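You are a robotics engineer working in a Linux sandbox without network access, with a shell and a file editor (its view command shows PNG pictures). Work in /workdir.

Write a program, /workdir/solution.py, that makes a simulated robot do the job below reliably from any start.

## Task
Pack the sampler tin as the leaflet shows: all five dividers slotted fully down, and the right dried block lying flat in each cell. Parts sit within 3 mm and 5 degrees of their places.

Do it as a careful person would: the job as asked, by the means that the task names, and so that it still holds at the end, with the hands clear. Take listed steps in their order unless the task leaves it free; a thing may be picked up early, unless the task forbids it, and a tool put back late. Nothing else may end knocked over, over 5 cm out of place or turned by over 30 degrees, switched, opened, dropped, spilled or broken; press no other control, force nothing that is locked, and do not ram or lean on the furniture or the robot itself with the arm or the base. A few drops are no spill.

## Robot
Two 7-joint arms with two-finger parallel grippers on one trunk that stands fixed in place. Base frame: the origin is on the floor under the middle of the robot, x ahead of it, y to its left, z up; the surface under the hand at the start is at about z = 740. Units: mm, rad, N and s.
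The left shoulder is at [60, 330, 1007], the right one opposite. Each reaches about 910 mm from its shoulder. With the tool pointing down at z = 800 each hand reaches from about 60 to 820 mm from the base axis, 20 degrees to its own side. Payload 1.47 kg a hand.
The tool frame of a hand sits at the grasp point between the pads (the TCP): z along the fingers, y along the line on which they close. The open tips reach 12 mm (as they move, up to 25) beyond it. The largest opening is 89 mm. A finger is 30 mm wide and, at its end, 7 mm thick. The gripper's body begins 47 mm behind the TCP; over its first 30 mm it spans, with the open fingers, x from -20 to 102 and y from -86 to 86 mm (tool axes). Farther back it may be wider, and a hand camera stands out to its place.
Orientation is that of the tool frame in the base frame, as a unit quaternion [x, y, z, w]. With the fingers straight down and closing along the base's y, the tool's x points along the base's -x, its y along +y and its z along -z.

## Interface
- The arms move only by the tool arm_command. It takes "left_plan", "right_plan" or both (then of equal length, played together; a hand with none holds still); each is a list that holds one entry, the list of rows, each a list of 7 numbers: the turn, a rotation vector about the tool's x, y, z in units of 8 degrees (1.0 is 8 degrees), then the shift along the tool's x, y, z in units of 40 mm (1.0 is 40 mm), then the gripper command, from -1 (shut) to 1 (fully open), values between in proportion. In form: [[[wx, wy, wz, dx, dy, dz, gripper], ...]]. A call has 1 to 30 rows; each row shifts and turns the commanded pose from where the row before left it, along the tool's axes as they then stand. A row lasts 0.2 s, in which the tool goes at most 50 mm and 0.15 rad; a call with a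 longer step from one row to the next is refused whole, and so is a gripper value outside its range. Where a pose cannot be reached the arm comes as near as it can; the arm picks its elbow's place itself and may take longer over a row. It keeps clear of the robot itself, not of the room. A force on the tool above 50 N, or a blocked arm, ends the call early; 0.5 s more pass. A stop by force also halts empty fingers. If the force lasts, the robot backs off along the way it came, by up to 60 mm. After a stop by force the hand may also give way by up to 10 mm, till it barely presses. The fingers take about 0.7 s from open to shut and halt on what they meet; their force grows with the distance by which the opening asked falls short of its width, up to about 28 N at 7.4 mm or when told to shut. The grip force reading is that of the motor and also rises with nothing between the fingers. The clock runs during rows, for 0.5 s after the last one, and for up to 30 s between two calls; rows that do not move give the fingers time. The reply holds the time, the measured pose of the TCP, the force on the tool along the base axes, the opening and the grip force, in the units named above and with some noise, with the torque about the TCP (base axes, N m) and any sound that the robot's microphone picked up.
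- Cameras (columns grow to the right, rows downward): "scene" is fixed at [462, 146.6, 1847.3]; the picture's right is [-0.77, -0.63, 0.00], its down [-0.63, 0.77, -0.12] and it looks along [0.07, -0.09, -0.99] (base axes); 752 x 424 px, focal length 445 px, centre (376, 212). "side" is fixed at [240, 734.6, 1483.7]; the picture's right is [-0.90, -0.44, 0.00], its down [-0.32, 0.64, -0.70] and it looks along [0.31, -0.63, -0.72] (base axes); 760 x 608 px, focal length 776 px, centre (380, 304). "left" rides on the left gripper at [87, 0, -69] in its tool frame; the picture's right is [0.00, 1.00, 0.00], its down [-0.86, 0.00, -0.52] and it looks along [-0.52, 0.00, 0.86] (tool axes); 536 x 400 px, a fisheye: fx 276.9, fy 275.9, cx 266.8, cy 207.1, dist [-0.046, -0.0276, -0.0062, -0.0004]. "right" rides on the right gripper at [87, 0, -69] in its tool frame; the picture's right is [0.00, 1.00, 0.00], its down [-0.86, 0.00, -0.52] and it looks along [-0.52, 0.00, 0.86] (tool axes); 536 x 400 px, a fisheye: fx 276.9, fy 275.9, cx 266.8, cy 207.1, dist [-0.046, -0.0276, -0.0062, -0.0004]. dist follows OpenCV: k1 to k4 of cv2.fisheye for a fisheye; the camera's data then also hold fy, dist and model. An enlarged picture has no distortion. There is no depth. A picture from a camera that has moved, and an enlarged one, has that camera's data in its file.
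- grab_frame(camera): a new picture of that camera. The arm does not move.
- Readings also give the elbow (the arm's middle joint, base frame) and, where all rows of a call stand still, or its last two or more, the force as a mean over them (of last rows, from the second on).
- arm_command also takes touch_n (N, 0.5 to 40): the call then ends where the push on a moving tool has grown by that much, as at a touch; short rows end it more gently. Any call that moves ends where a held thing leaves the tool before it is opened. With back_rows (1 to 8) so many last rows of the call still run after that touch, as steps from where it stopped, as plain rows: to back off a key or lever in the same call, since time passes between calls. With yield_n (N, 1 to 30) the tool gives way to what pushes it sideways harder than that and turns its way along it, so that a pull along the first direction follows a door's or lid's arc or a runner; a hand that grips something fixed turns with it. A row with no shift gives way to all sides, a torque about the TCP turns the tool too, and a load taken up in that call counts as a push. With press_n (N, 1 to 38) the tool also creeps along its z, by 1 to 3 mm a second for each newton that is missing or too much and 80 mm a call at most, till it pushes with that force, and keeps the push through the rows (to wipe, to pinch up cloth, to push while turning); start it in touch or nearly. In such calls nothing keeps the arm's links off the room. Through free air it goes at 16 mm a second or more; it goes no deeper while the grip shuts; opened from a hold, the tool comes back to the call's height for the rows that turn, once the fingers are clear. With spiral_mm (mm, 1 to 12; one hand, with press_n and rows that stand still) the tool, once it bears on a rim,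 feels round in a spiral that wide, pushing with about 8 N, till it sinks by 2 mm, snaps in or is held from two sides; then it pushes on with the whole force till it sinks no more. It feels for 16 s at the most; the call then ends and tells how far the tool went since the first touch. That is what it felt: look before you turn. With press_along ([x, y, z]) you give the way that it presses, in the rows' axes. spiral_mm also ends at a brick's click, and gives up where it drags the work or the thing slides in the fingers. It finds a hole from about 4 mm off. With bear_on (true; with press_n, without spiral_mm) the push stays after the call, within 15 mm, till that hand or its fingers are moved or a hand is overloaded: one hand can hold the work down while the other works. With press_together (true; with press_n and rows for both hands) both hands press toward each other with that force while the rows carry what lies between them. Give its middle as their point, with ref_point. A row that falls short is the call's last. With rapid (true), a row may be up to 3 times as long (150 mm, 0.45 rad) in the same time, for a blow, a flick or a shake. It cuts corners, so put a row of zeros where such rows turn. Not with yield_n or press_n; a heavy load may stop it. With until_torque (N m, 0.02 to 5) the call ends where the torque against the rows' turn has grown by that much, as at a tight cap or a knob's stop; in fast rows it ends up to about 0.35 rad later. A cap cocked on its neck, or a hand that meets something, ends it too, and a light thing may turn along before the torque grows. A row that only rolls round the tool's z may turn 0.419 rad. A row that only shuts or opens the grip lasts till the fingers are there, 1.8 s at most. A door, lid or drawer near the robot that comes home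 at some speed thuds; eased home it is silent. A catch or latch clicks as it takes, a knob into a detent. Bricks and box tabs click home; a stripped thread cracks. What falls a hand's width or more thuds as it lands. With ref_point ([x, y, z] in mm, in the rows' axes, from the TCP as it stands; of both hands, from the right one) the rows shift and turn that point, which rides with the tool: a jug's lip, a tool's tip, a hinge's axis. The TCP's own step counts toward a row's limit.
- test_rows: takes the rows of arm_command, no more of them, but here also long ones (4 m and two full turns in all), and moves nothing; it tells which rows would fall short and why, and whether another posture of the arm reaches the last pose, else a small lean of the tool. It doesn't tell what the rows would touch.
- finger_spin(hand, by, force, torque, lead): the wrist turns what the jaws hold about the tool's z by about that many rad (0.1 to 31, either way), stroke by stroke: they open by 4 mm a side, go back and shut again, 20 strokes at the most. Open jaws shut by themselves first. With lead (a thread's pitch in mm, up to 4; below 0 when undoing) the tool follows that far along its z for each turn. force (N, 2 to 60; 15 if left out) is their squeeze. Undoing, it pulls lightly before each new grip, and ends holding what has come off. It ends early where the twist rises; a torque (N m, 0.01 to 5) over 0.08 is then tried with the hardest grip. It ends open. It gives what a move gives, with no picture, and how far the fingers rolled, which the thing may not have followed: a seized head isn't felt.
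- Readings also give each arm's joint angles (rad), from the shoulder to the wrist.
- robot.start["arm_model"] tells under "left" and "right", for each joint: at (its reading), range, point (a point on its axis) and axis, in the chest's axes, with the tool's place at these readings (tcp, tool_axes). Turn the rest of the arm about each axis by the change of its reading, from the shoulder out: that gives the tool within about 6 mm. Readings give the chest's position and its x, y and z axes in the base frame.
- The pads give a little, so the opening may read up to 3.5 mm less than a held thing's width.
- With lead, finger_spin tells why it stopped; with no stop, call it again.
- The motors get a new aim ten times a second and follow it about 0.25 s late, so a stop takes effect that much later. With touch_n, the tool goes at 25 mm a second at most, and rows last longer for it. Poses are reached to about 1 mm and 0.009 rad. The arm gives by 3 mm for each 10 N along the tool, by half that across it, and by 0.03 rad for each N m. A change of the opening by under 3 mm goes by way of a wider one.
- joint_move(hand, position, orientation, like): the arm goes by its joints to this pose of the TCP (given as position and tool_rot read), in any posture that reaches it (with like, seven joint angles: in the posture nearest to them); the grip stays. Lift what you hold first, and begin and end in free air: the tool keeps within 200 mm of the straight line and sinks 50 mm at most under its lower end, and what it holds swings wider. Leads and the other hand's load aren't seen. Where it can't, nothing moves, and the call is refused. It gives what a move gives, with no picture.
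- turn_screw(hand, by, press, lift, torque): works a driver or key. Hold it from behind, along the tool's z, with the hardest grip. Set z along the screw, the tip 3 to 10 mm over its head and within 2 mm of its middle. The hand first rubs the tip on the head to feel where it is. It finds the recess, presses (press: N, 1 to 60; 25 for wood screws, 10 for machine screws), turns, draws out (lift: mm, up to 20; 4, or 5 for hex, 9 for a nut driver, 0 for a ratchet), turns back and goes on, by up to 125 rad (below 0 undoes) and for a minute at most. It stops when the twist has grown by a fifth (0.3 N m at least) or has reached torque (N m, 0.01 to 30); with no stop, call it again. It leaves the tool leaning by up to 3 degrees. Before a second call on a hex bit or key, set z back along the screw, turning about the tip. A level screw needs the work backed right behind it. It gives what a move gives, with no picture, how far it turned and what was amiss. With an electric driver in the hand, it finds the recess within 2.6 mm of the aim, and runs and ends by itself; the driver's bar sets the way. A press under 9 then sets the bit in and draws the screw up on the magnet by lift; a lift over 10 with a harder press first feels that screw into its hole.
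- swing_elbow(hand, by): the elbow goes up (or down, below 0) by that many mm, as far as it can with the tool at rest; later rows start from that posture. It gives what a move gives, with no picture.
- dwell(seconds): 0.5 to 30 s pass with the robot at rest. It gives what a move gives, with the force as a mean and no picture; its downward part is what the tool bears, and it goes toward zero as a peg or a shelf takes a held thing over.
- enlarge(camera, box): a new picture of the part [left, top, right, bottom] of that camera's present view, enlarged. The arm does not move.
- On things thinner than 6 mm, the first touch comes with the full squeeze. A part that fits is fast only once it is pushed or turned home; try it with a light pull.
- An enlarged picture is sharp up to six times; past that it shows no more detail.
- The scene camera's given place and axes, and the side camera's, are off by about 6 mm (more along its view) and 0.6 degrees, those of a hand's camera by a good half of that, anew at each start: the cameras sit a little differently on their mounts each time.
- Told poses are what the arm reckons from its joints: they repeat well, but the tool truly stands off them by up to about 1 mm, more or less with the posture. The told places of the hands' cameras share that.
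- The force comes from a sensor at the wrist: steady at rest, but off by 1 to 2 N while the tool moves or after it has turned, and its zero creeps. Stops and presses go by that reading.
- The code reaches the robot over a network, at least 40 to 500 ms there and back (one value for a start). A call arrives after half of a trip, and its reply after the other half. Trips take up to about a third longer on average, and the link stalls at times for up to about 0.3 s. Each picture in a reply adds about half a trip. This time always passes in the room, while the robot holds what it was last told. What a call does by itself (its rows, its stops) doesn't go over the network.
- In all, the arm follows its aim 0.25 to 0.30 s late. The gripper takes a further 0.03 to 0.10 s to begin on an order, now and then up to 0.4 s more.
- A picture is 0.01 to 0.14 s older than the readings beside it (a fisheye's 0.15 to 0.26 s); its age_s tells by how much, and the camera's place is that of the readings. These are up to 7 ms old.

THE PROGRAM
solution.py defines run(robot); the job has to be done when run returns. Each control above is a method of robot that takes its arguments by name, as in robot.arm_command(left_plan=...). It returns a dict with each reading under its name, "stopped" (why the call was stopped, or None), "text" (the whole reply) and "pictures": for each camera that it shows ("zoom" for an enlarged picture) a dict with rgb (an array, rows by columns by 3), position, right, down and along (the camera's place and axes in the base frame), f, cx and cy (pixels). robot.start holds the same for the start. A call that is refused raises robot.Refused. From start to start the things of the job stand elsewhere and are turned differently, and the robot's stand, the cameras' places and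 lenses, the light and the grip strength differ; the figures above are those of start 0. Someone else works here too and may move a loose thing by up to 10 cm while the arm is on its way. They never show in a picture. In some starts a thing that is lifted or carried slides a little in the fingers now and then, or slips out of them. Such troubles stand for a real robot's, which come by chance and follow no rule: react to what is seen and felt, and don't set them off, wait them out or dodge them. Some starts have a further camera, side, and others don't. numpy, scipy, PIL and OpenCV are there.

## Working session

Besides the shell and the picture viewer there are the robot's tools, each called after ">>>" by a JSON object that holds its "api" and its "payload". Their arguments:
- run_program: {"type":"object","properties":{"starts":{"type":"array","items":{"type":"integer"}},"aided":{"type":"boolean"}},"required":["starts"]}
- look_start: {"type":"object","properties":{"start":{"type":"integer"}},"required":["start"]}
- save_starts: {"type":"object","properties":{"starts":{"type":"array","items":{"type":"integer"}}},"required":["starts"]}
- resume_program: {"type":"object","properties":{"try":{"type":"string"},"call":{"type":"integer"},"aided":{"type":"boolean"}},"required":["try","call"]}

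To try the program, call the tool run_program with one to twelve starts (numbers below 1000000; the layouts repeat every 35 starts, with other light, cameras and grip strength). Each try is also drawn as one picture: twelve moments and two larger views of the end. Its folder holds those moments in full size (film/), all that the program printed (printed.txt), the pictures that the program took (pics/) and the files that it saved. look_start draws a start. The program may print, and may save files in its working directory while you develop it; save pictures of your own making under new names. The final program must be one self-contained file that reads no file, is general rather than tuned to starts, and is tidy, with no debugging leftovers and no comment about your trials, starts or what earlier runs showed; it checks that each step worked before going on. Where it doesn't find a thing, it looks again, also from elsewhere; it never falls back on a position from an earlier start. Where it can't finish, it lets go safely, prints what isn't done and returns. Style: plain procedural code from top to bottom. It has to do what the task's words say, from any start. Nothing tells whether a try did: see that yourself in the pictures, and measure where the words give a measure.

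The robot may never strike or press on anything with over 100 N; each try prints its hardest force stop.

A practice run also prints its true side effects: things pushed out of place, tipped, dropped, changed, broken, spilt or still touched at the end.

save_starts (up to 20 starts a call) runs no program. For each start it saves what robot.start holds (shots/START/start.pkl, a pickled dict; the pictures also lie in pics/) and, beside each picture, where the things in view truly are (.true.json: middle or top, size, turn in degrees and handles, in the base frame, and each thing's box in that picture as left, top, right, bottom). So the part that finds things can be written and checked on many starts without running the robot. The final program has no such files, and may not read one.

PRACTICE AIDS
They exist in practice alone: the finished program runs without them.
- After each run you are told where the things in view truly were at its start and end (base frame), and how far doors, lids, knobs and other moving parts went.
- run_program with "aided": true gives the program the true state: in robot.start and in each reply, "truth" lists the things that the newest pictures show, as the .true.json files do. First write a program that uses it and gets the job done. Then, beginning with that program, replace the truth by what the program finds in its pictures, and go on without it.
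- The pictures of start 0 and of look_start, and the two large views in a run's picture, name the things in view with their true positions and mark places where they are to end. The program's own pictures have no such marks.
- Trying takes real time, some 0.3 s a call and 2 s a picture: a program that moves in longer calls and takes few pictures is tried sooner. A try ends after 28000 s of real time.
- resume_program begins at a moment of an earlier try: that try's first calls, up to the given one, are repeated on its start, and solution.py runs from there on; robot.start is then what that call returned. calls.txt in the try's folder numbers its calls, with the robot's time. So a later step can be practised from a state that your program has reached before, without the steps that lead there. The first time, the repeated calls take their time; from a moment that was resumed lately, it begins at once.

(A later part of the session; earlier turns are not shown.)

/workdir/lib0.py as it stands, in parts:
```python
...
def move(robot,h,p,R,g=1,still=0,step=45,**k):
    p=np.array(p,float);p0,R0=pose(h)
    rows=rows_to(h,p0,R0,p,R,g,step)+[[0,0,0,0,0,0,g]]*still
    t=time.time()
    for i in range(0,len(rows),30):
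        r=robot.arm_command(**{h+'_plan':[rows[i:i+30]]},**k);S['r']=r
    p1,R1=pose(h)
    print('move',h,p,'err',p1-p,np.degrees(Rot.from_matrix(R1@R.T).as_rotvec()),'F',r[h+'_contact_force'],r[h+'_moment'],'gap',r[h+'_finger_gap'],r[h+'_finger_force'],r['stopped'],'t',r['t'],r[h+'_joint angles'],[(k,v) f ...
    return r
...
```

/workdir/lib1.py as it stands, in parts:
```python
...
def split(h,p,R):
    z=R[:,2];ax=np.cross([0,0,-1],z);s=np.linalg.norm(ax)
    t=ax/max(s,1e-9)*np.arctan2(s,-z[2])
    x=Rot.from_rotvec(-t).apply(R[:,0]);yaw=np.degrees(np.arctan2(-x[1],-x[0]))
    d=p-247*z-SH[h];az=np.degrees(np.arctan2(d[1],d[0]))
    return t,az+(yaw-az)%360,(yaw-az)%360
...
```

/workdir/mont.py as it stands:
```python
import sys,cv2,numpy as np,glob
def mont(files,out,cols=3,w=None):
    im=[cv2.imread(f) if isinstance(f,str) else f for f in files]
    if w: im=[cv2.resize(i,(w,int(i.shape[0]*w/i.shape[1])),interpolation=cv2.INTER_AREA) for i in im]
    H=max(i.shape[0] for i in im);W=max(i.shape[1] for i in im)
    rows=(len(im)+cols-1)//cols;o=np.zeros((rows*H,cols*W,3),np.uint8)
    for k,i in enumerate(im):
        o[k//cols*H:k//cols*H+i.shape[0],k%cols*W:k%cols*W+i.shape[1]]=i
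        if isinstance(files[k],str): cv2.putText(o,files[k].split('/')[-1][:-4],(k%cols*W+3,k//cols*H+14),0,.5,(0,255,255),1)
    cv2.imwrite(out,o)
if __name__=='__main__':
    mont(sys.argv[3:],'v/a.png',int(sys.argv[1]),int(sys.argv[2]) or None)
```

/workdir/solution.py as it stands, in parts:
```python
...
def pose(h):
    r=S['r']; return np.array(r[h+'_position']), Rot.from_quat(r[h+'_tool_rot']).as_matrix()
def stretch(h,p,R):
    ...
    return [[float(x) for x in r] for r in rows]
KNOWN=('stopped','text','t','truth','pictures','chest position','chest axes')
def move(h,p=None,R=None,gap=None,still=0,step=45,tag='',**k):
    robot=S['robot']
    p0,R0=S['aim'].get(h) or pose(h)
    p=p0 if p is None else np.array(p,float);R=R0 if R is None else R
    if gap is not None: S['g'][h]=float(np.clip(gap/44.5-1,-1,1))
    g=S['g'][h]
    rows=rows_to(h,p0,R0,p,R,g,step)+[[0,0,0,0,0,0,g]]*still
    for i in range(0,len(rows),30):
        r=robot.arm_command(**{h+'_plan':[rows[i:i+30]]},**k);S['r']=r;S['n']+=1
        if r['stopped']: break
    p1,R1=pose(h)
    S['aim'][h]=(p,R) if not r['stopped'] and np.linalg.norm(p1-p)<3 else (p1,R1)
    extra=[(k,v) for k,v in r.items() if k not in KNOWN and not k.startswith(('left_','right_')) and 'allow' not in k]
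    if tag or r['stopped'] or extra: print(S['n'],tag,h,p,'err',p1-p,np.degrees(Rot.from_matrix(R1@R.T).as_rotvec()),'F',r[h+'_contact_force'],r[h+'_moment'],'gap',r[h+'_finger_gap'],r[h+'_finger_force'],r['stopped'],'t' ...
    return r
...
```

View /workdir/v/a.png

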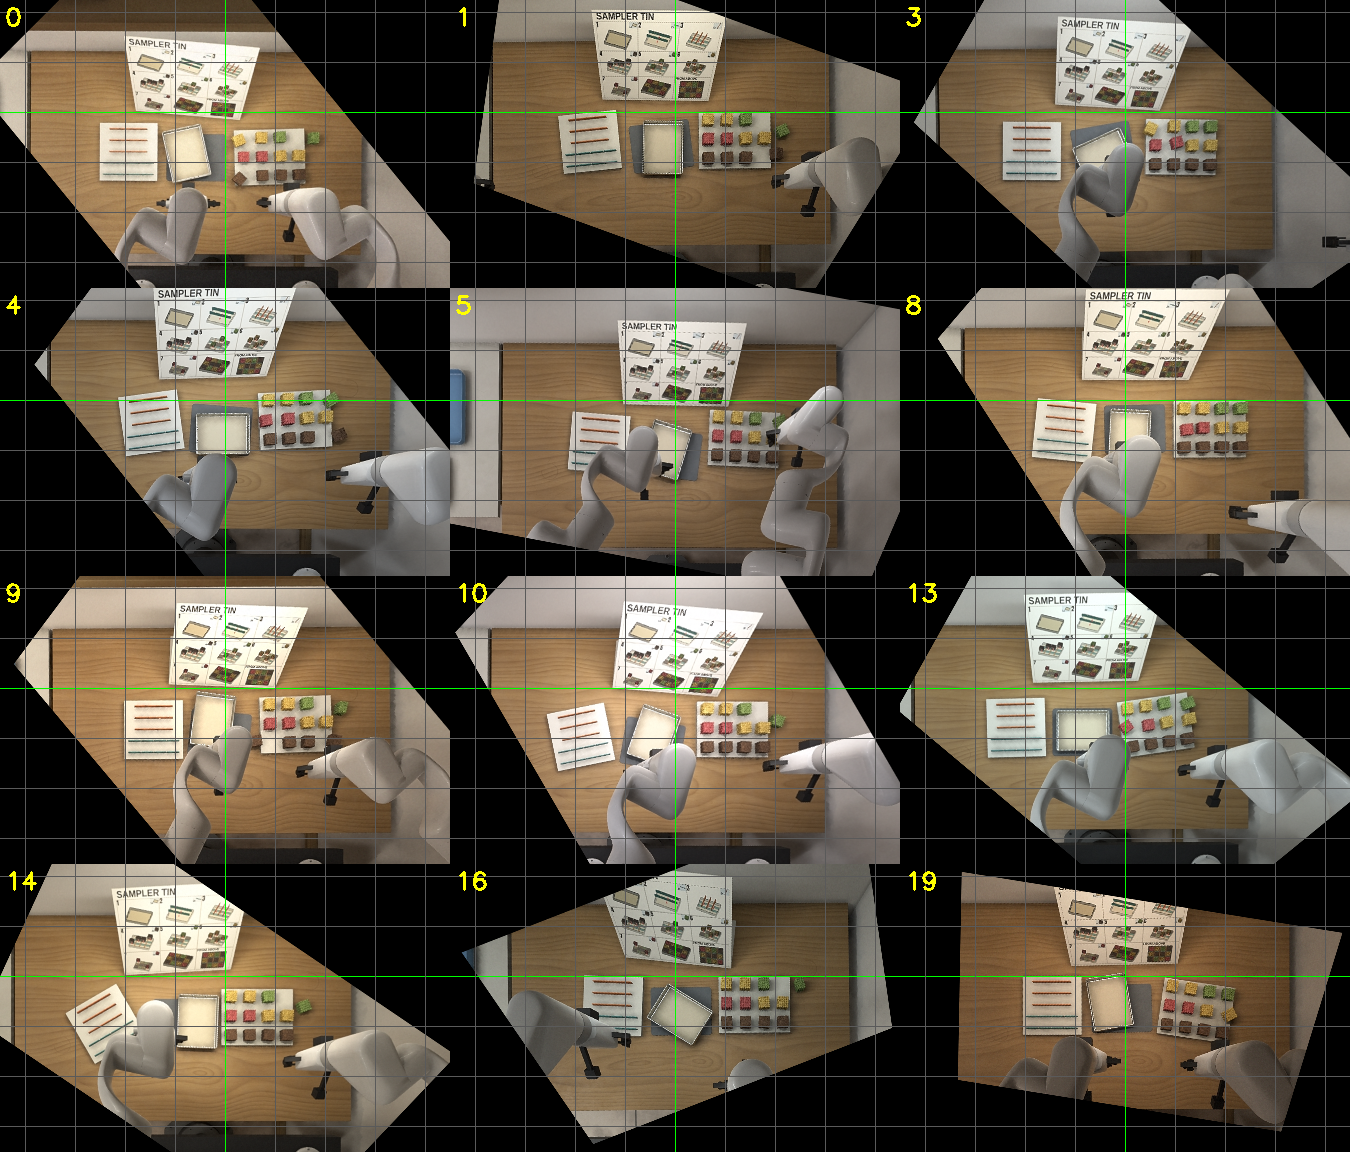

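```bash
cd /workdir; python3 - <<'E'
import pickle,numpy as np
from scipy.spatial.transform import Rotation as Rot
np.set_printoptions(precision=4,suppress=True)
A=[]
for i in range(20):
    s=pickle.load(open(f'shots/{i}/start.pkl','rb'))
    for h in ('left','right'):
        c=s['pictures'][h];R=Rot.from_quat(s[h+'_tool_rot']).as_matrix()
        A.append([*(R.T@(c['position']-s[h+'_position'])),*(R.T@c['along']),c['f'],c['fy'],c['cx'],c['cy'],*c['dist'],*c['rgb'].shape[:2]])
print(np.mean(A,0),np.std(A,0))
E
mkdir -p src; cat > src/a_core.py <<'E'
"""Pack the sampler tin: two long dividers, three short ones, then twelve dried blocks.

Lengths are in mm and angles in degrees. A pose is a 4 x 4 matrix in the base frame.
"""
import itertools

import cv2
import numpy as np
from numpy.linalg import inv, norm
from scipy import ndimage
from scipy.optimize import least_squares, minimize
from scipy.spatial.transform import Rotation

TABLE = 740.0
SIDE = {"left": 1, "right": -1}
OTHER = {"left": "right", "right": "left"}
WIDE = 89.0

S = {}


class Trouble(Exception):
    """A step did not work."""


# ---------------------------------------------------------------- poses

def shift(x=0.0, y=0.0, z=0.0):
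    T = np.eye(4)
    T[:3, 3] = x, y, z
    return T


def twist(v):
    """The pose of a shift v[:3] and a rotation vector v[3:]."""
    T = shift(*v[:3])
    T[:3, :3] = cv2.Rodrigues(np.radians(np.array(v[3:], float)))[0]
    return T


def untwist(T):
    return np.r_[T[:3, 3], Rotation.from_matrix(T[:3, :3]).as_rotvec(degrees=True)]


def turn(axis, angle):
    return twist(np.eye(6)[3 + "xyz".index(axis)] * angle)


def apply(T, points):
    return np.asarray(points, float) @ T[:3, :3].T + T[:3, 3]


def unit(v):
    return v / np.maximum(norm(v, axis=-1, keepdims=True), 1e-9)


def heading(v):
    return np.degrees(np.arctan2(v[1], v[0]))


def angle_between(a, b):
    return np.degrees(np.arctan2(norm(np.cross(a, b)), np.dot(a, b)))


def tilt_of(T):
    """How far a part's z axis is from upright, either way up."""
    return np.degrees(np.arccos(min(1.0, abs(T[2, 2]))))


def pointing_down(place, yaw, lean=0.0):
    """A tool pose with the camera on the side yaw, the fingers leaning toward that side."""
    return shift(*place) @ turn("z", yaw) @ turn("x", 180) @ turn("y", lean)


# ---------------------------------------------------------------- the arms

def shoulder(hand):
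    return np.array([60.0, 330.0 * SIDE[hand], 1007.0])


def posture(hand, T):
    """With the elbow up: shoulder-to-wrist distance, forearm twist, wrist bend and wrist roll."""
    upper, fore, z = 297.7, 351.2, T[:3, 2]
    flange = T[:3, 3] - 247 * z - shoulder(hand)
    forearm = flange * [1, 1, 0]
    for _ in range(6):
        out = unit(forearm - (forearm @ z) * z)
        wrist = flange - 76 * out
        span, level = norm(wrist), unit(wrist * [1, 1, 0])
        inner = np.arccos(np.clip((fore ** 2 + span ** 2 - upper ** 2) / (2 * fore * span), -1, 1))
        pitch = np.arcsin(wrist[2] / span) - inner - 0.2225
        forearm = level * np.cos(pitch) + [0, 0, np.sin(pitch)]
    under = level * np.sin(pitch) - [0, 0, np.cos(pitch)]
    roll = np.degrees(np.arctan2(out @ T[:3, 1], out @ T[:3, 0]))
    return span, angle_between(under, z - (z @ forearm) * forearm), angle_between(forearm, z), roll


def strain(hand, T):
    """How awkward a tool pose is for the arm: 0 is easy, infinity is out of reach."""
    span, wrung, bend, roll = posture(hand, T)
    if not 230 < span < 642 or wrung > 95 or not 17 < bend < 150 or abs(roll) > 142:
        return np.inf
    excess = np.array([(span - 610) / 25, (wrung - 50) / 40, (30 - bend) / 10, (abs(roll) - 95) / 40])
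    return np.sum(np.maximum(excess, 0) ** 2)


def tool(hand):
    T = shift(*S["reading"][hand + "_position"])
    T[:3, :3] = Rotation.from_quat(S["reading"][hand + "_tool_rot"]).as_matrix()
    return T


def gap(hand):
    return S["reading"][hand + "_finger_gap"]


def lean_and_yaw(hand, T, roll):
    """Split an orientation into a lean and a yaw that counts the wrist's full turns."""
    z = T[:3, 2]
    lean = unit(np.cross([0, 0, -1.0], z)) * angle_between([0, 0, -1.0], z)
    yaw = heading(twist([0, 0, 0, *-lean])[:3, :3] @ T[:3, 0])
    near = heading(T[:3, 3] - 247 * z - shoulder(hand)) + roll
    return np.r_[T[:3, 3], lean, near + (yaw - near + 180) % 360 - 180]


def rows_through(hand, poses, step):
    """Rows that lead from the commanded pose through these poses, never past the wrist's stop."""
    last = S["aim"][hand]
    a = lean_and_yaw(hand, last, SIDE[hand] * np.degrees(S["reading"][hand + "_joint angles"][6]))
    rows = []
    for T in poses:
        b = lean_and_yaw(hand, T, posture(hand, T)[3])
        count = int(np.ceil(max(norm((b - a)[:3]) / step, (norm((b - a)[3:6]) + abs(b - a)[6]) / 8.3, 1e-3)))
        for v in np.linspace(a, b, count + 1)[1:]:
            here = twist(v[:6]) @ pointing_down([0, 0, 0], v[6])
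            change = untwist(inv(last) @ here)
            rows.append([*change[3:] / 8, *change[:3] / 40, S["opening"][hand] / (WIDE / 2) - 1])
            last = here
        a = b
    return np.array(rows).tolist()


def move(hand, *poses, opening=None, step=45.0, **options):
    """Go through the poses. Returns why the arm stopped early, or None."""
    if opening is not None:
        S["opening"][hand] = float(np.clip(opening, 0, WIDE))
    poses = poses or [S["aim"][hand]]
    rows = rows_through(hand, poses, step)
    for first in range(0, len(rows), 30):
        S["reading"] = S["robot"].arm_command(**{hand + "_plan": [rows[first:first + 30]]}, **options)
        why = S["reading"]["stopped"] or next((key for key in S["reading"] if "out of reach" in key), None)
        if why:
            S["aim"][hand] = tool(hand)
            return why
    S["aim"][hand] = poses[-1]
    return None


def rest_pose(hand):
    return pointing_down([400, 350 * SIDE[hand], 990], 0)


def straighten(hand):
    """Go to the rest pose by the joints, which gives the arm its plain elbow-up posture."""
    T = rest_pose(hand)
    S["reading"] = S["robot"].joint_move(hand=hand, position=T[:3, 3].tolist(),
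                                         orientation=Rotation.from_matrix(T[:3, :3]).as_quat().tolist(),
                                         like=[0, -0.35, 0, 2.35, 0, 1.15, 0])
    S["aim"][hand] = tool(hand)


# ---------------------------------------------------------------- the cameras

def as_view(camera, picture):
    T = shift(*picture["position"])
    T[:3, :3] = np.c_[picture["right"], picture["down"], picture["along"]]
    return {**picture, "camera": camera, "pose": T @ S["mount"].get(camera, np.eye(4))}


def project(view, points):
    """Pixel places of points."""
    x, y, z = np.moveaxis(apply(inv(view["pose"]), points), -1, 0)
    if "dist" in view:
        r = np.hypot(x, y) + 1e-9
        theta = np.minimum(np.arctan2(r, z), 1.25)
        scale = theta * np.polyval([*view["dist"][::-1], 1], theta ** 2) / r
    else:
        scale = 1 / np.maximum(z, 1e-3)
    return np.stack([view["cx"] + view["f"] * x * scale, view["cy"] + view.get("fy", view["f"]) * y * scale], -1)


def rays(view, pixels):
    """Unit directions of pixels in the base frame."""
    flat = (np.asarray(pixels, float) - [view["cx"], view["cy"]]) / [view["f"], view.get("fy", view["f"])]
    if "dist" in view:
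        theta = np.linspace(0, 1.25, 500)
        r = norm(flat, axis=-1, keepdims=True) + 1e-9
        flat *= np.tan(np.interp(r, theta * np.polyval([*view["dist"][::-1], 1], theta ** 2), theta)) / r
    return unit(np.concatenate([flat, np.ones_like(flat[..., :1])], -1)) @ view["pose"][:3, :3].T


def look(camera):
    view = as_view(camera, S["robot"].grab_frame(camera=camera)["pictures"][camera])
    return view


def camera_at(hand, T):
    """The hand's camera, without a picture, as it stands when the tool is at T."""
    return {**S["lens"][hand], "pose": T @ S["seat"][hand] @ S["mount"].get(hand, np.eye(4))}


def zoom(hand, points):
    """An enlarged picture from the hand's camera that takes in these points."""
    lens = camera_at(hand, tool(hand))
    pixels = project(lens, points)
    size = np.array(lens["rgb"].shape[1::-1])
    low = np.clip(pixels.min(0), 0, size - 30)
    high = np.clip(pixels.max(0), low + 30, size)
    return as_view(hand, S["robot"].enlarge(camera=hand, box=np.r_[low, high].tolist())["pictures"]["zoom"])


def begin(robot):
    S.clear()
    S.update(robot=robot, reading=robot.start, aim={}, opening={}, mount={}, lens={}, seat={})
    for hand in SIDE:
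        S["aim"][hand], S["opening"][hand] = tool(hand), WIDE
        S["lens"][hand] = look(hand)
        S["seat"][hand] = inv(tool(hand)) @ S["lens"][hand]["pose"]
E
cat > src/z_dev.py <<'E'


class _Rec:
    def __init__(s, robot): s.robot = robot; s.start = robot.start; s.Refused = robot.Refused; s.log = []; s.tag = ''
    def __getattr__(s, n):
        def f(**k):
            r = getattr(s.robot, n)(**k)
            e = dict(r)
            e['pictures'] = {c: {**p, 'rgb': cv2.imencode('.png', p['rgb'])[1]} for c, p in r.get('pictures', {}).items()}
            s.log.append((n, k, e, s.tag))
            if 'truth' in r: s.truth = r['truth']
            if r.get('stopped') and 'as was asked' not in r['stopped']: print('   !!', len(s.log), r['stopped'][:90])
            for key in r:
                if 'out of reach' in key: print('   !!', len(s.log), key[:25], r[key])
            return r
        return f


_run = run
def run(robot):
    import contextlib, pickle
    robot = _Rec(robot)
    with open('log.txt', 'w', buffering=1) as f, contextlib.redirect_stdout(f):
        try: _run(robot)
        finally: pickle.dump(robot.log, open('log.pkl', 'wb'))
E
cat > src/collect.py <<'E'

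def corners(size): return np.array(list(itertools.product((-.5,.5),repeat=3)))*size
def eye(hand,cam,yaw=None,leans=(15,20,25,10,30,5,0,35,40)):
    "tool pose with the camera at cam"
    best=None
    for lean in leans:
        T=pointing_down([0,0,0],heading(np.array(cam)-shoulder(hand)) if yaw is None else yaw,lean)
        T[:3,3]=cam-apply(T,[87,0,-69])
        c=strain(hand,T)+abs(lean-leans[0])/30
        if best is None or c<best[0]: best=(c,T)
    if best[0]==np.inf: print('no eye',hand,cam)
    return best[1]
def run(robot):
    np.set_printoptions(precision=2,suppress=True)
    begin(robot)
    for h in SIDE:
        straighten(h);print(S['reading']['t'],S['reading'][h+'_joint angles'],posture(h,tool(h)))
        move(h)
        robot.tag='fingers';look(h)
        zoom(h,apply(tool(h),corners([36,130,60])+[0,0,-15]))
        for s in (-1,1): zoom(h,apply(tool(h),corners([36,16,44])+[0,48*s,-8]))
        move(h,opening=0);robot.tag='shut';zoom(h,apply(tool(h),corners([36,30,44])+[0,0,4]));move(h,opening=89)
    robot.tag='scene';look('scene');T=robot.truth
    tin=T[0];P=shift(*tin['centre'])@turn('z',tin['yaw'])
    for h,ys in (('left',(380,260,140,20)),('right',(-380,-280,-180,-80))):
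        for k,y in enumerate(ys):
            move(h,eye(h,np.array([(680,580)[k%2],y,1080]),None,(25,20,30,35)));robot.tag='survey';look(h)
            print(S['reading'][h+'_joint angles'],np.array(posture(h,tool(h))))
        for d in ([0,0,200],[25,25,150],[-25,-25,150]):
            move(h,eye(h,P[:3,3]+d,None,(25,20,30,35,40)));robot.tag='tin';look(h)
            if d[0]==0: zoom(h,apply(P,corners([215,165,26])))
        if h=='left':
            for t in (T[1],T[5]):
                D=shift(*t['centre'])@turn('z',t['yaw'])
                for d in (-40,40):
                    move(h,eye(h,apply(D,[0,d,160]),None,(20,15,25,10,30,35,5)));robot.tag='div';look(h)
        else:
            B=[t for t in T if 'block' in t['name']];a,b,c=[np.array(B[k]['centre']) for k in (1,2,9)]
            B=[np.array(t['centre']) for k,t in enumerate(B) if t['tilt']>3 or k in (0,3,4,8)]+[c+unit(b-a)*155]
            for b in B:
                for ang in (0,120,240):
                    move(h,eye(h,b+apply(turn('z',ang),[38,0,185]),None,(20,15,25,10,30,35,5)));robot.tag='block'
                    zoom(h,b+corners([110,110,10]))
        if BA:
            mid=np.array([640,0 if h=='left' else -150,770.]);az=heading(mid-shoulder(h))
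            for yaw in (-120,-60,0,60,120):
              for lean in ((0,0),(20,0),(0,20),(0,-20)):
                X=shift(*(mid+[0,0,150]))@turn('z',az)@shift(-70)@turn('y',-lean[0])@turn('x',lean[1])@pointing_down([0,0,0],yaw)
                if strain(h,X)<9: move(h,X);robot.tag='ba';look(h)
        move(h,rest_pose(h));print(S['reading'][h+'_joint angles'])
E
(cat src/a_core.py src/collect.py src/z_dev.py; echo "BA=1") > solution.py
```

```text
[ 86.6843   0.0188 -68.5393  -0.5171  -0.0002   0.856  276.9    275.9
 266.8    207.1     -0.046   -0.0276  -0.0062  -0.0004 400.     536.    ] [0.2993 0.3064 0.3539 0.0011 0.001  0.0007 0.     0.     0.     0.
 0.     0.     0.     0.     0.     0.    ]
```

>>> {"api": "run_program", "payload": {"starts": [1,9,15,2], "aided": true}}

```text
start 1: the program ran to its end; ended at 156 s after 171 calls; force stops 0; side effects: none; picture: runs/008_start1/film.png
truly, at the start (base frame, mm): sampler tin middle [657.0, 58.0, 758.0], turned 179.0 degrees; long divider middle [596.0, 336.0, 758.0], turned -85.0 degrees; long divider middle [641.0, 340.0, 758.0], turned -85.0 degrees; short divider middle [686.0, 344.0, 758.0], turned -85.0 degrees; short divider middle [731.0, 348.0, 758.0], turned -85.0 degrees; short divider middle [775.0, 352.0, 758.0], turned -85.0 degrees; dried beef block middle [612.0, -117.0, 771.0], turned -88.0 degrees; dried beef block middle [612.0, -189.0, 771.0], turned -89.0 degrees; dried beef block middle [612.0, -261.0, 771.0], turned -93.0 degrees; dried beef block middle [628.0, -383.0, 763.0], turned 93.0 degrees; dried strawberry block middle [686.0, -117.0, 771.0], turned -91.0 degrees; dried strawberry block middle [686.0, -189.0, 771.0], turned -90.0 degrees; dried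 corn block middle [686.0, -261.0, 771.0], turned -86.0 degrees; dried corn block middle [686.0, -333.0, 771.0], turned -93.0 degrees; dried corn block middle [760.0, -117.0, 771.0], turned -93.0 degrees; dried corn block middle [760.0, -189.0, 771.0], turned -93.0 degrees
truly, at the end (base frame, mm): sampler tin middle [657.0, 58.0, 758.0], turned 179.0 degrees; long divider middle [596.0, 336.0, 758.0], turned -85.0 degrees; long divider middle [641.0, 340.0, 758.0], turned -85.0 degrees; short divider middle [686.0, 344.0, 758.0], turned -85.0 degrees; short divider middle [731.0, 348.0, 758.0], turned -85.0 degrees; short divider middle [775.0, 352.0, 758.0], turned -85.0 degrees; dried beef block middle [612.0, -117.0, 771.0], turned -88.0 degrees; dried beef block middle [612.0, -189.0, 771.0], turned -89.0 degrees; dried beef block middle [612.0, -261.0, 771.0], turned -93.0 degrees; dried beef block middle [628.0, -383.0, 763.0], turned 93.0 degrees; dried strawberry block middle [686.0, -117.0, 771.0], turned -91.0 degrees; dried strawberry block middle [686.0, -189.0, 771.0], turned -90.0 degrees; dried corn block middle [686.0, -261.0, 771.0], turned -86.0 degrees; dried corn block middle [686.0, -333.0, 771.0], turned -93.0 degrees; dried corn block middle [760.0, -117.0, 771.0], turned -93.0 degrees; dried corn block middle [760.0, -189.0, 771.0], turned -93.0 degrees

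start 9: the program ran to its end; ended at 165 s after 171 calls; force stops 0; side effects: none; picture: runs/008_start9/film.png
truly, at the start (base frame, mm): sampler tin middle [668.0, 55.0, 758.0], turned 172.0 degrees; long divider middle [546.0, 285.0, 758.0], turned -90.0 degrees; long divider middle [591.0, 285.0, 758.0], turned -90.0 degrees; short divider middle [636.0, 285.0, 758.0], turned -90.0 degrees; short divider middle [681.0, 285.0, 758.0], turned -90.0 degrees; short divider middle [726.0, 285.0, 758.0], turned -90.0 degrees; dried beef block middle [587.0, -112.0, 759.0], turned 98.0 degrees; dried beef block middle [579.0, -240.0, 771.0], turned -87.0 degrees; dried beef block middle [581.0, -312.0, 771.0], turned -92.0 degrees; dried beef block middle [583.0, -413.0, 771.0], turned 78.0 degrees; dried strawberry block middle [651.0, -166.0, 771.0], turned -90.0 degrees; dried strawberry block middle [653.0, -238.0, 771.0], turned -89.0 degrees; dried corn block middle [655.0, -310.0, 771.0], turned -85.0 degrees; dried corn block middle [657.0, -382.0, 771.0], turned -92.0 degrees; dried corn block middle [725.0, -164.0, 771.0], turned -91.0 degrees; dried corn block middle [727.0, -236.0, 771.0], turned -92.0 degrees
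truly, at the end (base frame, mm): sampler tin middle [668.0, 55.0, 758.0], turned 172.0 degrees; long divider middle [546.0, 285.0, 758.0], turned -90.0 degrees; long divider middle [591.0, 285.0, 758.0], turned -90.0 degrees; short divider middle [636.0, 285.0, 758.0], turned -90.0 degrees; short divider middle [681.0, 285.0, 758.0], turned -90.0 degrees; short divider middle [726.0, 285.0, 758.0], turned -90.0 degrees; dried beef block middle [587.0, -112.0, 759.0], turned 98.0 degrees; dried beef block middle [579.0, -240.0, 771.0], turned -87.0 degrees; dried beef block middle [581.0, -312.0, 771.0], turned -92.0 degrees; dried beef block middle [583.0, -413.0, 771.0], turned 78.0 degrees; dried strawberry block middle [651.0, -166.0, 771.0], turned -90.0 degrees; dried strawberry block middle [653.0, -238.0, 771.0], turned -89.0 degrees; dried corn block middle [655.0, -310.0, 771.0], turned -85.0 degrees; dried corn block middle [657.0, -382.0, 771.0], turned -92.0 degrees; dried corn block middle [725.0, -164.0, 771.0], turned -91.0 degrees; dried corn block middle [727.0, -236.0, 771.0], turned -92.0 degrees

start 15: the program ran to its end; ended at 212 s after 177 calls; force stops 0; side effects: none; picture: runs/008_start15/film.png
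truly, at the start (base frame, mm): sampler tin middle [652.0, 146.0, 758.0], turned 173.0 degrees; long divider middle [548.0, 431.0, 758.0], turned -80.0 degrees; long divider middle [592.0, 439.0, 758.0], turned -80.0 degrees; short divider middle [636.0, 447.0, 758.0], turned -80.0 degrees; short divider middle [681.0, 454.0, 758.0], turned -80.0 degrees; short divider middle [725.0, 462.0, 758.0], turned -80.0 degrees; dried beef block middle [562.0, -17.0, 771.0], turned -88.0 degrees; dried beef block middle [562.0, -89.0, 771.0], turned -89.0 degrees; dried beef block middle [562.0, -161.0, 771.0], turned -93.0 degrees; dried beef block middle [562.0, -233.0, 771.0], turned -88.0 degrees; dried strawberry block middle [643.0, 5.0, 771.0], turned 178.0 degrees; dried strawberry block middle [636.0, -89.0, 771.0], turned -90.0 degrees; dried corn block middle [636.0, -161.0, 771.0], turned -86.0 degrees; dried corn block middle [646.0, -276.0, 767.0], turned 24.0 degrees; dried corn block middle [710.0, -17.0, 771.0], turned -93.0 degrees; dried corn block middle [710.0, -89.0, 771.0], turned -93.0 degrees
truly, at the end (base frame, mm): sampler tin middle [652.0, 146.0, 758.0], turned 173.0 degrees; long divider middle [548.0, 431.0, 758.0], turned -80.0 degrees; long divider middle [592.0, 439.0, 758.0], turned -80.0 degrees; short divider middle [636.0, 447.0, 758.0], turned -80.0 degrees; short divider middle [681.0, 454.0, 758.0], turned -80.0 degrees; short divider middle [725.0, 462.0, 758.0], turned -80.0 degrees; dried beef block middle [562.0, -17.0, 771.0], turned -88.0 degrees; dried beef block middle [562.0, -89.0, 771.0], turned -89.0 degrees; dried beef block middle [562.0, -161.0, 771.0], turned -93.0 degrees; dried beef block middle [562.0, -233.0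, 771.0], turned -88.0 degrees; dried strawberry block middle [643.0, 5.0, 771.0], turned 178.0 degrees; dried strawberry block middle [636.0, -89.0, 771.0], turned -90.0 degrees; dried corn block middle [636.0, -161.0, 771.0], turned -86.0 degrees; dried corn block middle [646.0, -276.0, 767.0], turned 24.0 degrees; dried corn block middle [710.0, -17.0, 771.0], turned -93.0 degrees; dried corn block middle [710.0, -89.0, 771.0], turned -93.0 degrees

start 2: the program ran to its end; ended at 176 s after 171 calls; force stops 0; side effects: none; picture: runs/008_start2/film.png
truly, at the start (base frame, mm): sampler tin middle [605.0, -22.0, 758.0], turned -88.0 degrees; long divider middle [550.0, 232.0, 758.0], turned -89.0 degrees; long divider middle [594.0, 233.0, 758.0], turned -89.0 degrees; short divider middle [639.0, 235.0, 758.0], turned -89.0 degrees; short divider middle [684.0, 236.0, 758.0], turned -89.0 degrees; short divider middle [729.0, 237.0, 758.0], turned -89.0 degrees; dried beef block middle [554.0, -172.0, 763.0], turned 97.0 degrees; dried beef block middle [559.0, -296.0, 771.0], turned -81.0 degrees; dried beef block middle [568.0, -367.0, 771.0], turned -86.0 degrees; dried beef block middle [579.0, -470.0, 771.0], turned -107.0 degrees; dried strawberry block middle [623.0, -215.0, 771.0], turned -84.0 degrees; dried strawberry block middle [632.0, -287.0, 771.0], turned -83.0 degrees; dried corn block middle [641.0, -358.0, 771.0], turned -79.0 degrees; dried corn block middle [651.0, -429.0, 771.0], turned -86.0 degrees; dried corn block middle [696.0, -206.0, 771.0], turned -85.0 degrees; dried corn block middle [706.0, -277.0, 771.0], turned -86.0 degrees
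truly, at the end (base frame, mm): sampler tin middle [605.0, -22.0, 758.0], turned -88.0 degrees; long divider middle [550.0, 232.0, 758.0], turned -89.0 degrees; long divider middle [594.0, 233.0, 758.0], turned -89.0 degrees; short divider middle [639.0, 235.0, 758.0], turned -89.0 degrees; short divider middle [684.0, 236.0, 758.0], turned -89.0 degrees; short divider middle [729.0, 237.0, 758.0], turned -89.0 degrees; dried beef block middle [554.0, -172.0, 763.0], turned 97.0 degrees; dried beef block middle [559.0, -296.0, 771.0], turned -81.0 degrees; dried beef block middle [568.0, -367.0, 771.0], turned -86.0 degrees; dried beef block middle [579.0, -470.0, 771.0], turned -107.0 degrees; dried strawberry block middle [623.0, -215.0, 771.0], turned -84.0 degrees; dried strawberry block middle [632.0, -287.0, 771.0], turned -83.0 degrees; dried corn block middle [641.0, -358.0, 771.0], turned -79.0 degrees; dried corn block middle [651.0, -429.0, 771.0], turned -86.0 degrees; dried corn block middle [696.0, -206.0, 771.0], turned -85.0 degrees; dried corn block middle [706.0, -277.0, 771.0], turned -86.0 degrees
```

```bash
cd /workdir; cat runs/008_start15/log.txt | cut -c1-200; grep -c '!!' runs/008*/log.txt; cat > dev.py <<'E'
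"offline helpers: from dev import *  (execs src/[a-y]_*.py)"
import glob,pickle,sys,time
for _f in sorted(glob.glob('/workdir/src/[a-y]_*.py')): exec(compile(open(_f).read(),_f,'exec'))
from mont import mont
np.set_printoptions(precision=2,suppress=True,linewidth=200)
S.update(mount={},seat={},lens={})
def load(d,tags=None):
    "list of views with .tag .tool .gap .truth .call"
    L=pickle.load(open(d+'/log.pkl','rb'));V=[];rd=None
    for i,(n,k,r,tag) in enumerate(L):
        if 'left_position' in r: rd=r
        if tags is not None and tag not in tags: continue
        for c,p in r['pictures'].items():
            cam=k.get('camera',c);v=as_view(cam,{**p,'rgb':cv2.imdecode(p['rgb'],1)})
            v.update(tag=tag,truth=r.get('truth'),call=i+1)
            if rd and cam in SIDE: S['reading']=rd;v.update(tool=tool(cam),gap=gap(cam))
            V.append(v)
    return V
def bgr(v): return v['rgb'][...,::-1].copy()
def tpose(t): return shift(*t['centre'])@turn('z',t['yaw'])
E
python3 - <<'E'
from dev import *
V=load('runs/008_start9')
g=lambda t,c=None:[bgr(v) for v in V if v['tag']==t and c in (None,v['camera'])]
mont(g('fingers')[:3]+g('shut')[:1]+g('survey')[::2]+g('tin')[:3]+g('div')[:1]+g('block')[:3]+g('block')[-1:],'v/a.png',4,400)
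E
```

```text
4.5 [-0.052, -0.452, -0.007, 2.407, 0.0, 1.189, -0.054] (np.float64(351.6467421592633), np.float64(0.10908353921037532), np.float64(68.21857701211455), np.float64(-3.204883256416625))
14.5 [-0.035, -0.457, -0.021, 2.412, -0.009, 1.185, -0.044] (np.float64(350.37490164361975), np.float64(0.0), np.float64(67.99911190400128), np.float64(2.9890986822049785))
[-0.065, 0.059, -0.016, 2.093, 0.0, 0.55, 0.0] [431.63   0.32  31.46   0.3 ]
[0.047, -0.264, 0.087, 2.44, 0.04, 0.525, -0.03] [342.56   0.35  30.06   0.16]
[0.127, 0.147, 0.18, 1.984, -0.058, 0.579, 0.04] [457.07   0.66  33.19   0.49]
[0.239, 0.003, 0.302, 2.162, -0.014, 0.538, 0.01] [415.2    0.65  30.9    0.44]
no eye left [677. 171. 908.]
no eye left [627. 121. 908.]
[0.101, -0.466, -0.138, 2.414, -0.07, 1.187, -0.002]
[-0.045, 0.065, -0.033, 2.087, 0.0, 0.557, -0.003] [432.57   0.29  31.81  -0.09]
[0.045, -0.271, 0.051, 2.447, 0.024, 0.525, -0.019] [340.64   0.12  30.25  -0.11]
[0.113, 0.11, 0.127, 2.03, -0.016, 0.569, 0.005] [446.51   0.66  32.55   0.86]
[0.215, -0.089, 0.232, 2.264, 0.049, 0.527, -0.038] [389.43   0.5   30.26   0.62]
[-0.101, -0.456, 0.033, 2.41, 0.019, 1.187, -0.084]
runs/008_start1/log.txt:0
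runs/008_start15/log.txt:0
runs/008_start2/log.txt:0
runs/008_start9/log.txt:0
```

View /workdir/v/a.png

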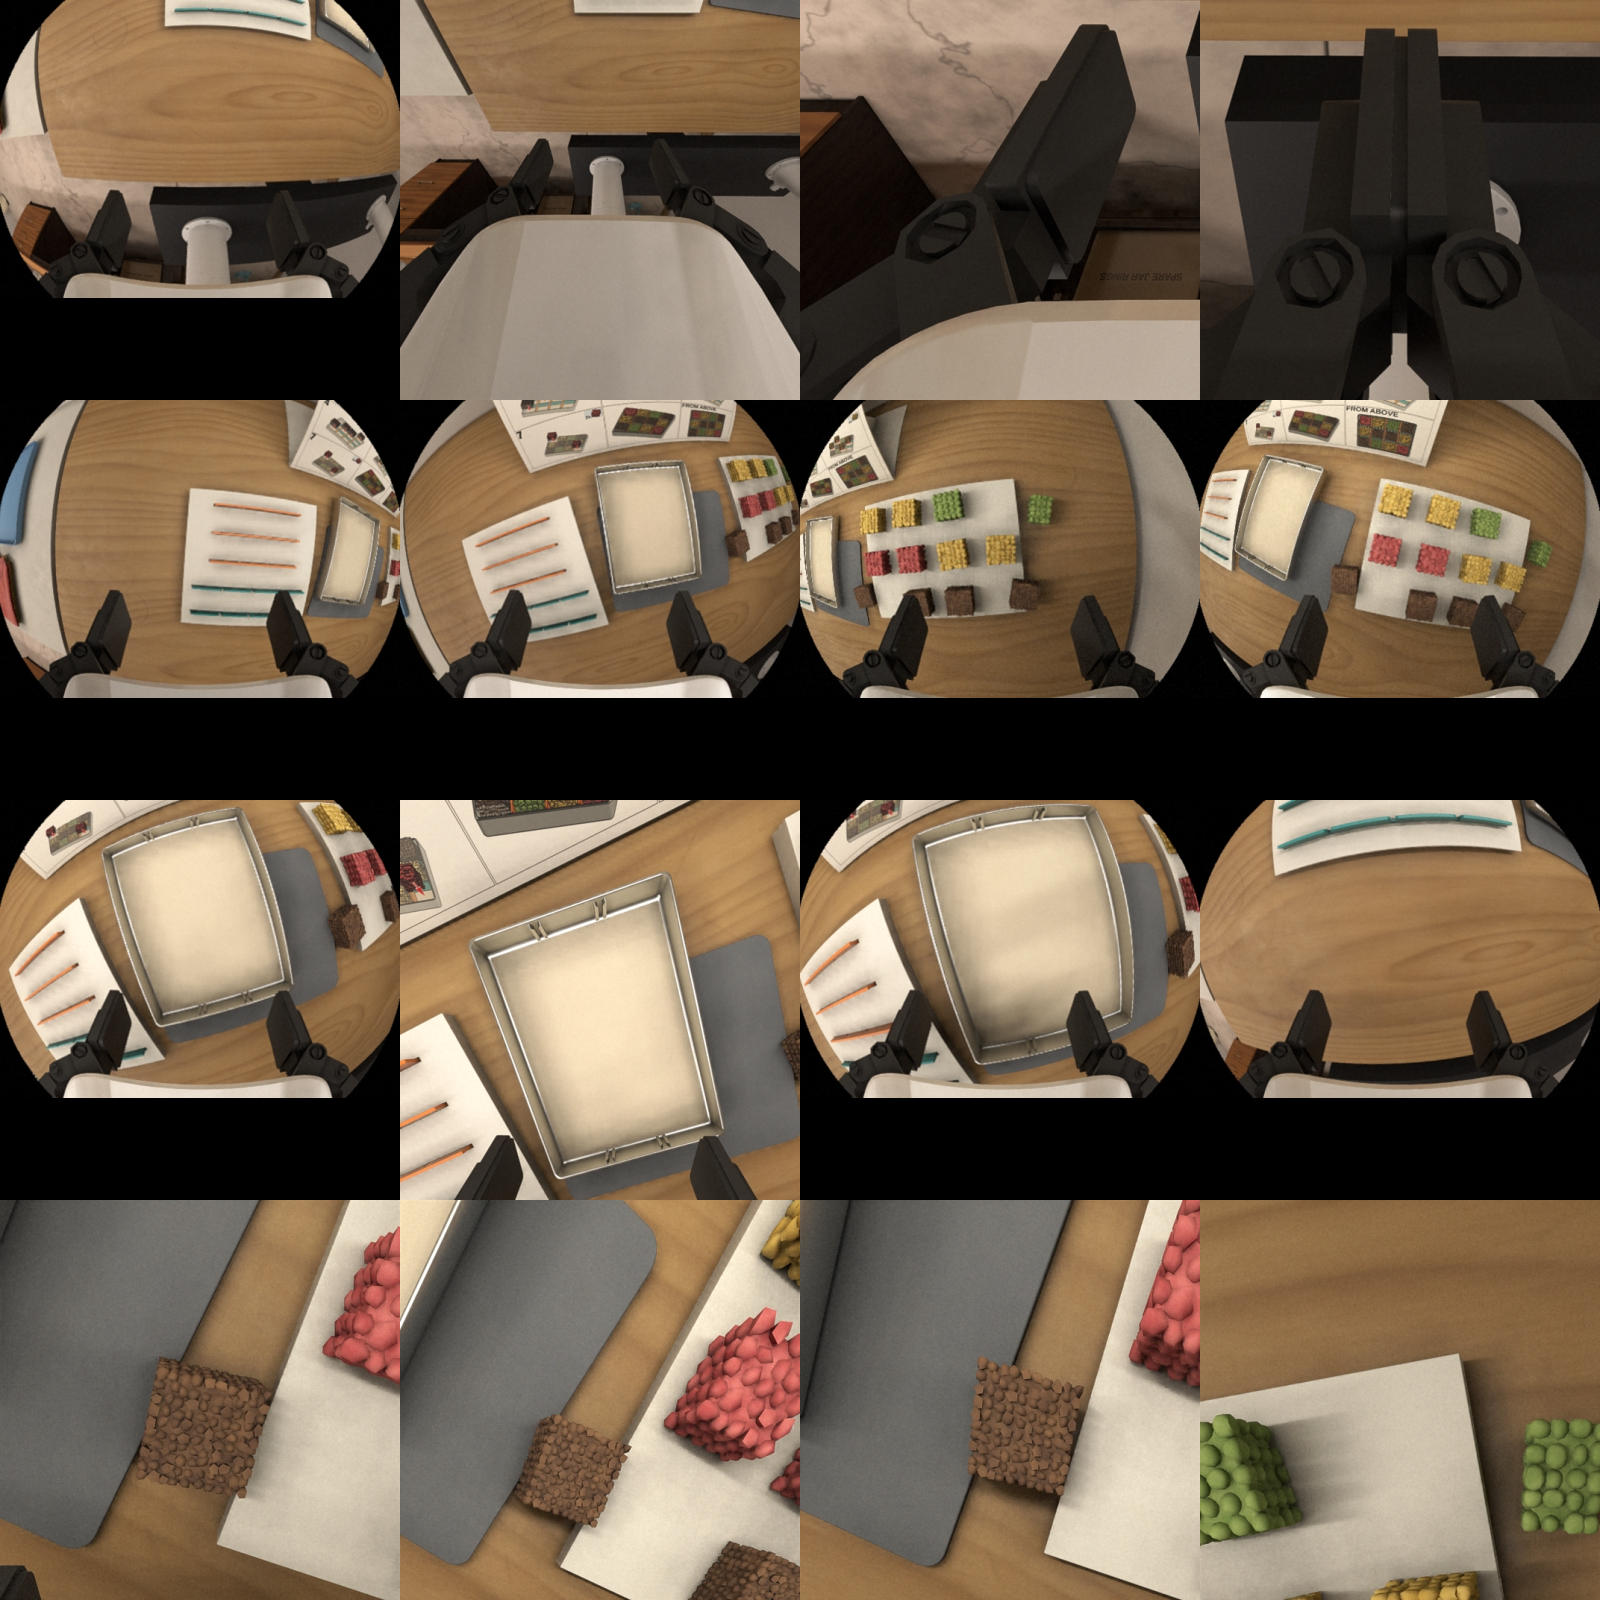

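```bash
cd /workdir; cat > ba.py <<'E'
from dev import *
def ba(d,h):
    S['mount']={}
    V=[v for v in load(d,('ba','survey','tin')) if v['camera']==h and 'dist' in v]
    X,Y=np.meshgrid(np.arange(450,950,.8),np.arange(-450,450,.8),indexing='ij');G=np.dstack([X,Y,np.full_like(X,775)])
    sift=cv2.SIFT_create(1500,contrastThreshold=.025);F=[]
    for v in V:
        uv=project(v,G).astype('f4')-PIX;o=cv2.remap(cv2.cvtColor(v['rgb'],cv2.COLOR_RGB2GRAY),uv[...,0],uv[...,1],cv2.INTER_CUBIC)
        m=((uv[...,1]<245)&(uv[...,1]>8)&(np.hypot(uv[...,0]-267,uv[...,1]-207)<245)).astype('u1')
        k,ds=sift.detectAndCompute(o,m);P=np.array([[450+.8*(p.pt[1]-.25),-450+.8*(p.pt[0]-.25),775] for p in k])
        F.append((P,ds,unit(apply(inv(v['pose']),P)) if len(P) else None))
    M=[]
    for i,j in itertools.combinations(range(len(V)),2):
        if min(len(F[i][0]),len(F[j][0]))<5: continue
        m=[a for a,b in cv2.BFMatcher().knnMatch(F[i][1],F[j][1],k=2) if a.distance<.7*b.distance and norm(F[i][0][a.queryIdx]-F[j][0][a.trainIdx])<40]
        if len(m)>8: m=m[::len(m)//40+1];M.append((i,j,F[i][2][[a.queryIdx for a in m]],F[j][2][[a.trainIdx for a in m]]))
    def res(x):
        T=[v['pose']@twist(x) for v in V]
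        return np.concatenate([unit(np.cross(a@T[i][:3,:3].T,b@T[j][:3,:3].T))@(T[i][:3,3]-T[j][:3,3]) for i,j,a,b in M])
    x=least_squares(res,np.zeros(6),loss='cauchy',f_scale=2).x
    s=least_squares(res,x,loss='cauchy',f_scale=.3)
    seat=np.mean([untwist(inv(v['tool'])@v['pose']) for v in V],0)
    print(d,h,len(V),len(M),s.x,'med',np.median(abs(s.fun)).round(2),seat)
    return s.x
PIX=.5
if __name__=='__main__':
    import os
    B=pickle.load(open('ba.pkl','rb')) if os.path.exists('ba.pkl') else {}
    for d in sys.argv[1:]:
        for h in SIDE: B[int(d.split('start')[1]),h]=ba(d,h)
    pickle.dump(B,open('ba.pkl','wb'))
E
time python3 ba.py runs/008*
```

```text
runs/008_start1 left 27 127 [ 1.49 -0.92 -1.   -0.08 -0.38 -0.11] med 1.09 [ 86.73  -0.09 -68.91 -24.4  -24.4   87.66]
runs/008_start1 right 27 140 [-0.69  2.93  8.04 -0.11 -0.22  0.44] med 0.8 [ 86.5   -0.11 -68.5  -24.4  -24.4   87.64]
runs/008_start15 left 27 159 [-4.54  0.66 -3.05 -0.08 -0.16  0.07] med 0.53 [ 86.61  -0.02 -68.98 -24.39 -24.39  87.56]
runs/008_start15 right 27 137 [-3.72  1.96  3.21 -0.03 -0.15 -0.17] med 0.41 [ 86.63   0.08 -68.53 -24.39 -24.4   87.56]
runs/008_start2 left 27 133 [-0.31  3.39 -2.13  0.24 -0.11  0.  ] med 0.93 [ 86.53   0.14 -68.97 -24.42 -24.39  87.51]
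runs/008_start2 right 27 151 [ 0.31  0.96  3.91  0.09 -0.22  0.41] med 0.72 [ 86.64   0.06 -68.35 -24.44 -24.42  87.51]
runs/008_start9 left 27 168 [ 0.46 -2.15 -5.63 -0.31 -0.3  -0.21] med 1.11 [ 86.64  -0.21 -68.95 -24.41 -24.38  87.57]
runs/008_start9 right 27 139 [-0.36 -0.15  3.4   0.61  0.07 -0.25] med 0.98 [ 86.51  -0.08 -68.4  -24.41 -24.39  87.56]
real	1m11.320s
user	1m38.257s
sys	0m6.141s
```

```bash
cd /workdir; python3 - <<'E'
s=open('src/a_core.py').read()
a=s.index('def look(camera)');b=s.index('def camera_at')
s=s[:a]+'''def settle():
    """Let the arms come to rest, since a picture is a little older than its readings."""
    if S["settled"] is not S["reading"]:
        S["settled"] = S["reading"] = S["robot"].dwell(seconds=0.6)


def look(camera):
    settle()
    return as_view(camera, S["robot"].grab_frame(camera=camera)["pictures"][camera])


'''+s[b:]
s=s.replace('''    lens = camera_at(hand, tool(hand))
''','''    settle()
    lens = camera_at(hand, tool(hand))
''').replace("reading=robot.start,","reading=robot.start, settled=None,")
s=s.replace('''def begin(robot):''','''def vantage(hand, eye, target):
    """A tool pose that has the camera at or near eye and the target well in its picture."""
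    eye, best = np.array(eye, float), (np.inf, None)
    for _ in range(20):
        outward = heading(eye - shoulder(hand))
        for yaw, lean in itertools.product(range(-120, 121, 30), range(0, 61, 6)):
            T = pointing_down([0, 0, 0], outward + yaw, lean)
            T[:3, 3] = eye - apply(T, S["seat"][hand][:3, 3])
            off = angle_between(T[:3, :3] @ [-0.42, 0, 0.91], target - eye)
            if off < 40 and T[2, 3] > TABLE + 85:
                cost = strain(hand, T) + (off / 15) ** 2 + angle_between(T[:3, 1], S["aim"][hand][:3, 1]) / 150
                best = min(best, (cost, T), key=lambda pair: pair[0])
        if best[0] < 6:
            return best[1]
        eye -= 15 * unit((eye - rest_pose(hand)[:3, 3]) * [1, 1, 0])
    raise Trouble("no view of a place")


def begin(robot):''')
open('src/a_core.py','w').write(s)
s=open('src/collect.py').read()
s=s.replace("        move(h)\n","        move(h,pointing_down([560,330*SIDE[h],860],0,10))\n").replace("move(h,opening=89)\n","move(h,rest_pose(h),opening=89)\n").replace("        zoom(h,apply(tool(h),corners([36,130,60])+[0,0,-15]))\n","")
s=s.replace("eye(h,P[:3,3]+d,None,(25,20,30,35,40))","vantage(h,P[:3,3]+d,P[:3,3])").replace("eye(h,apply(D,[0,d,160]),None,(20,15,25,10,30,35,5))","vantage(h,apply(D,[0,d,160]),D[:3,3])").replace("eye(h,b+apply(turn('z',ang),[38,0,185]),None,(20,15,25,10,30,35,5))","vantage(h,b+apply(turn('z',ang),[38,0,185]),b)").replace("zoom(h,b+corners([110,110,10]))","zoom(h,b+corners([95,95,0])@camera_at(h,tool(h))['pose'][:3,:3].T)").replace("*155]","*175]")
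s=s.replace("[560,330*SIDE[h],860]","[500,330*SIDE[h],830]")
open('src/collect.py','w').write(s)
E
(cat src/a_core.py src/collect.py src/z_dev.py; echo "BA=1") > solution.py; rm ba.pkl
```

```text
(no output)
```

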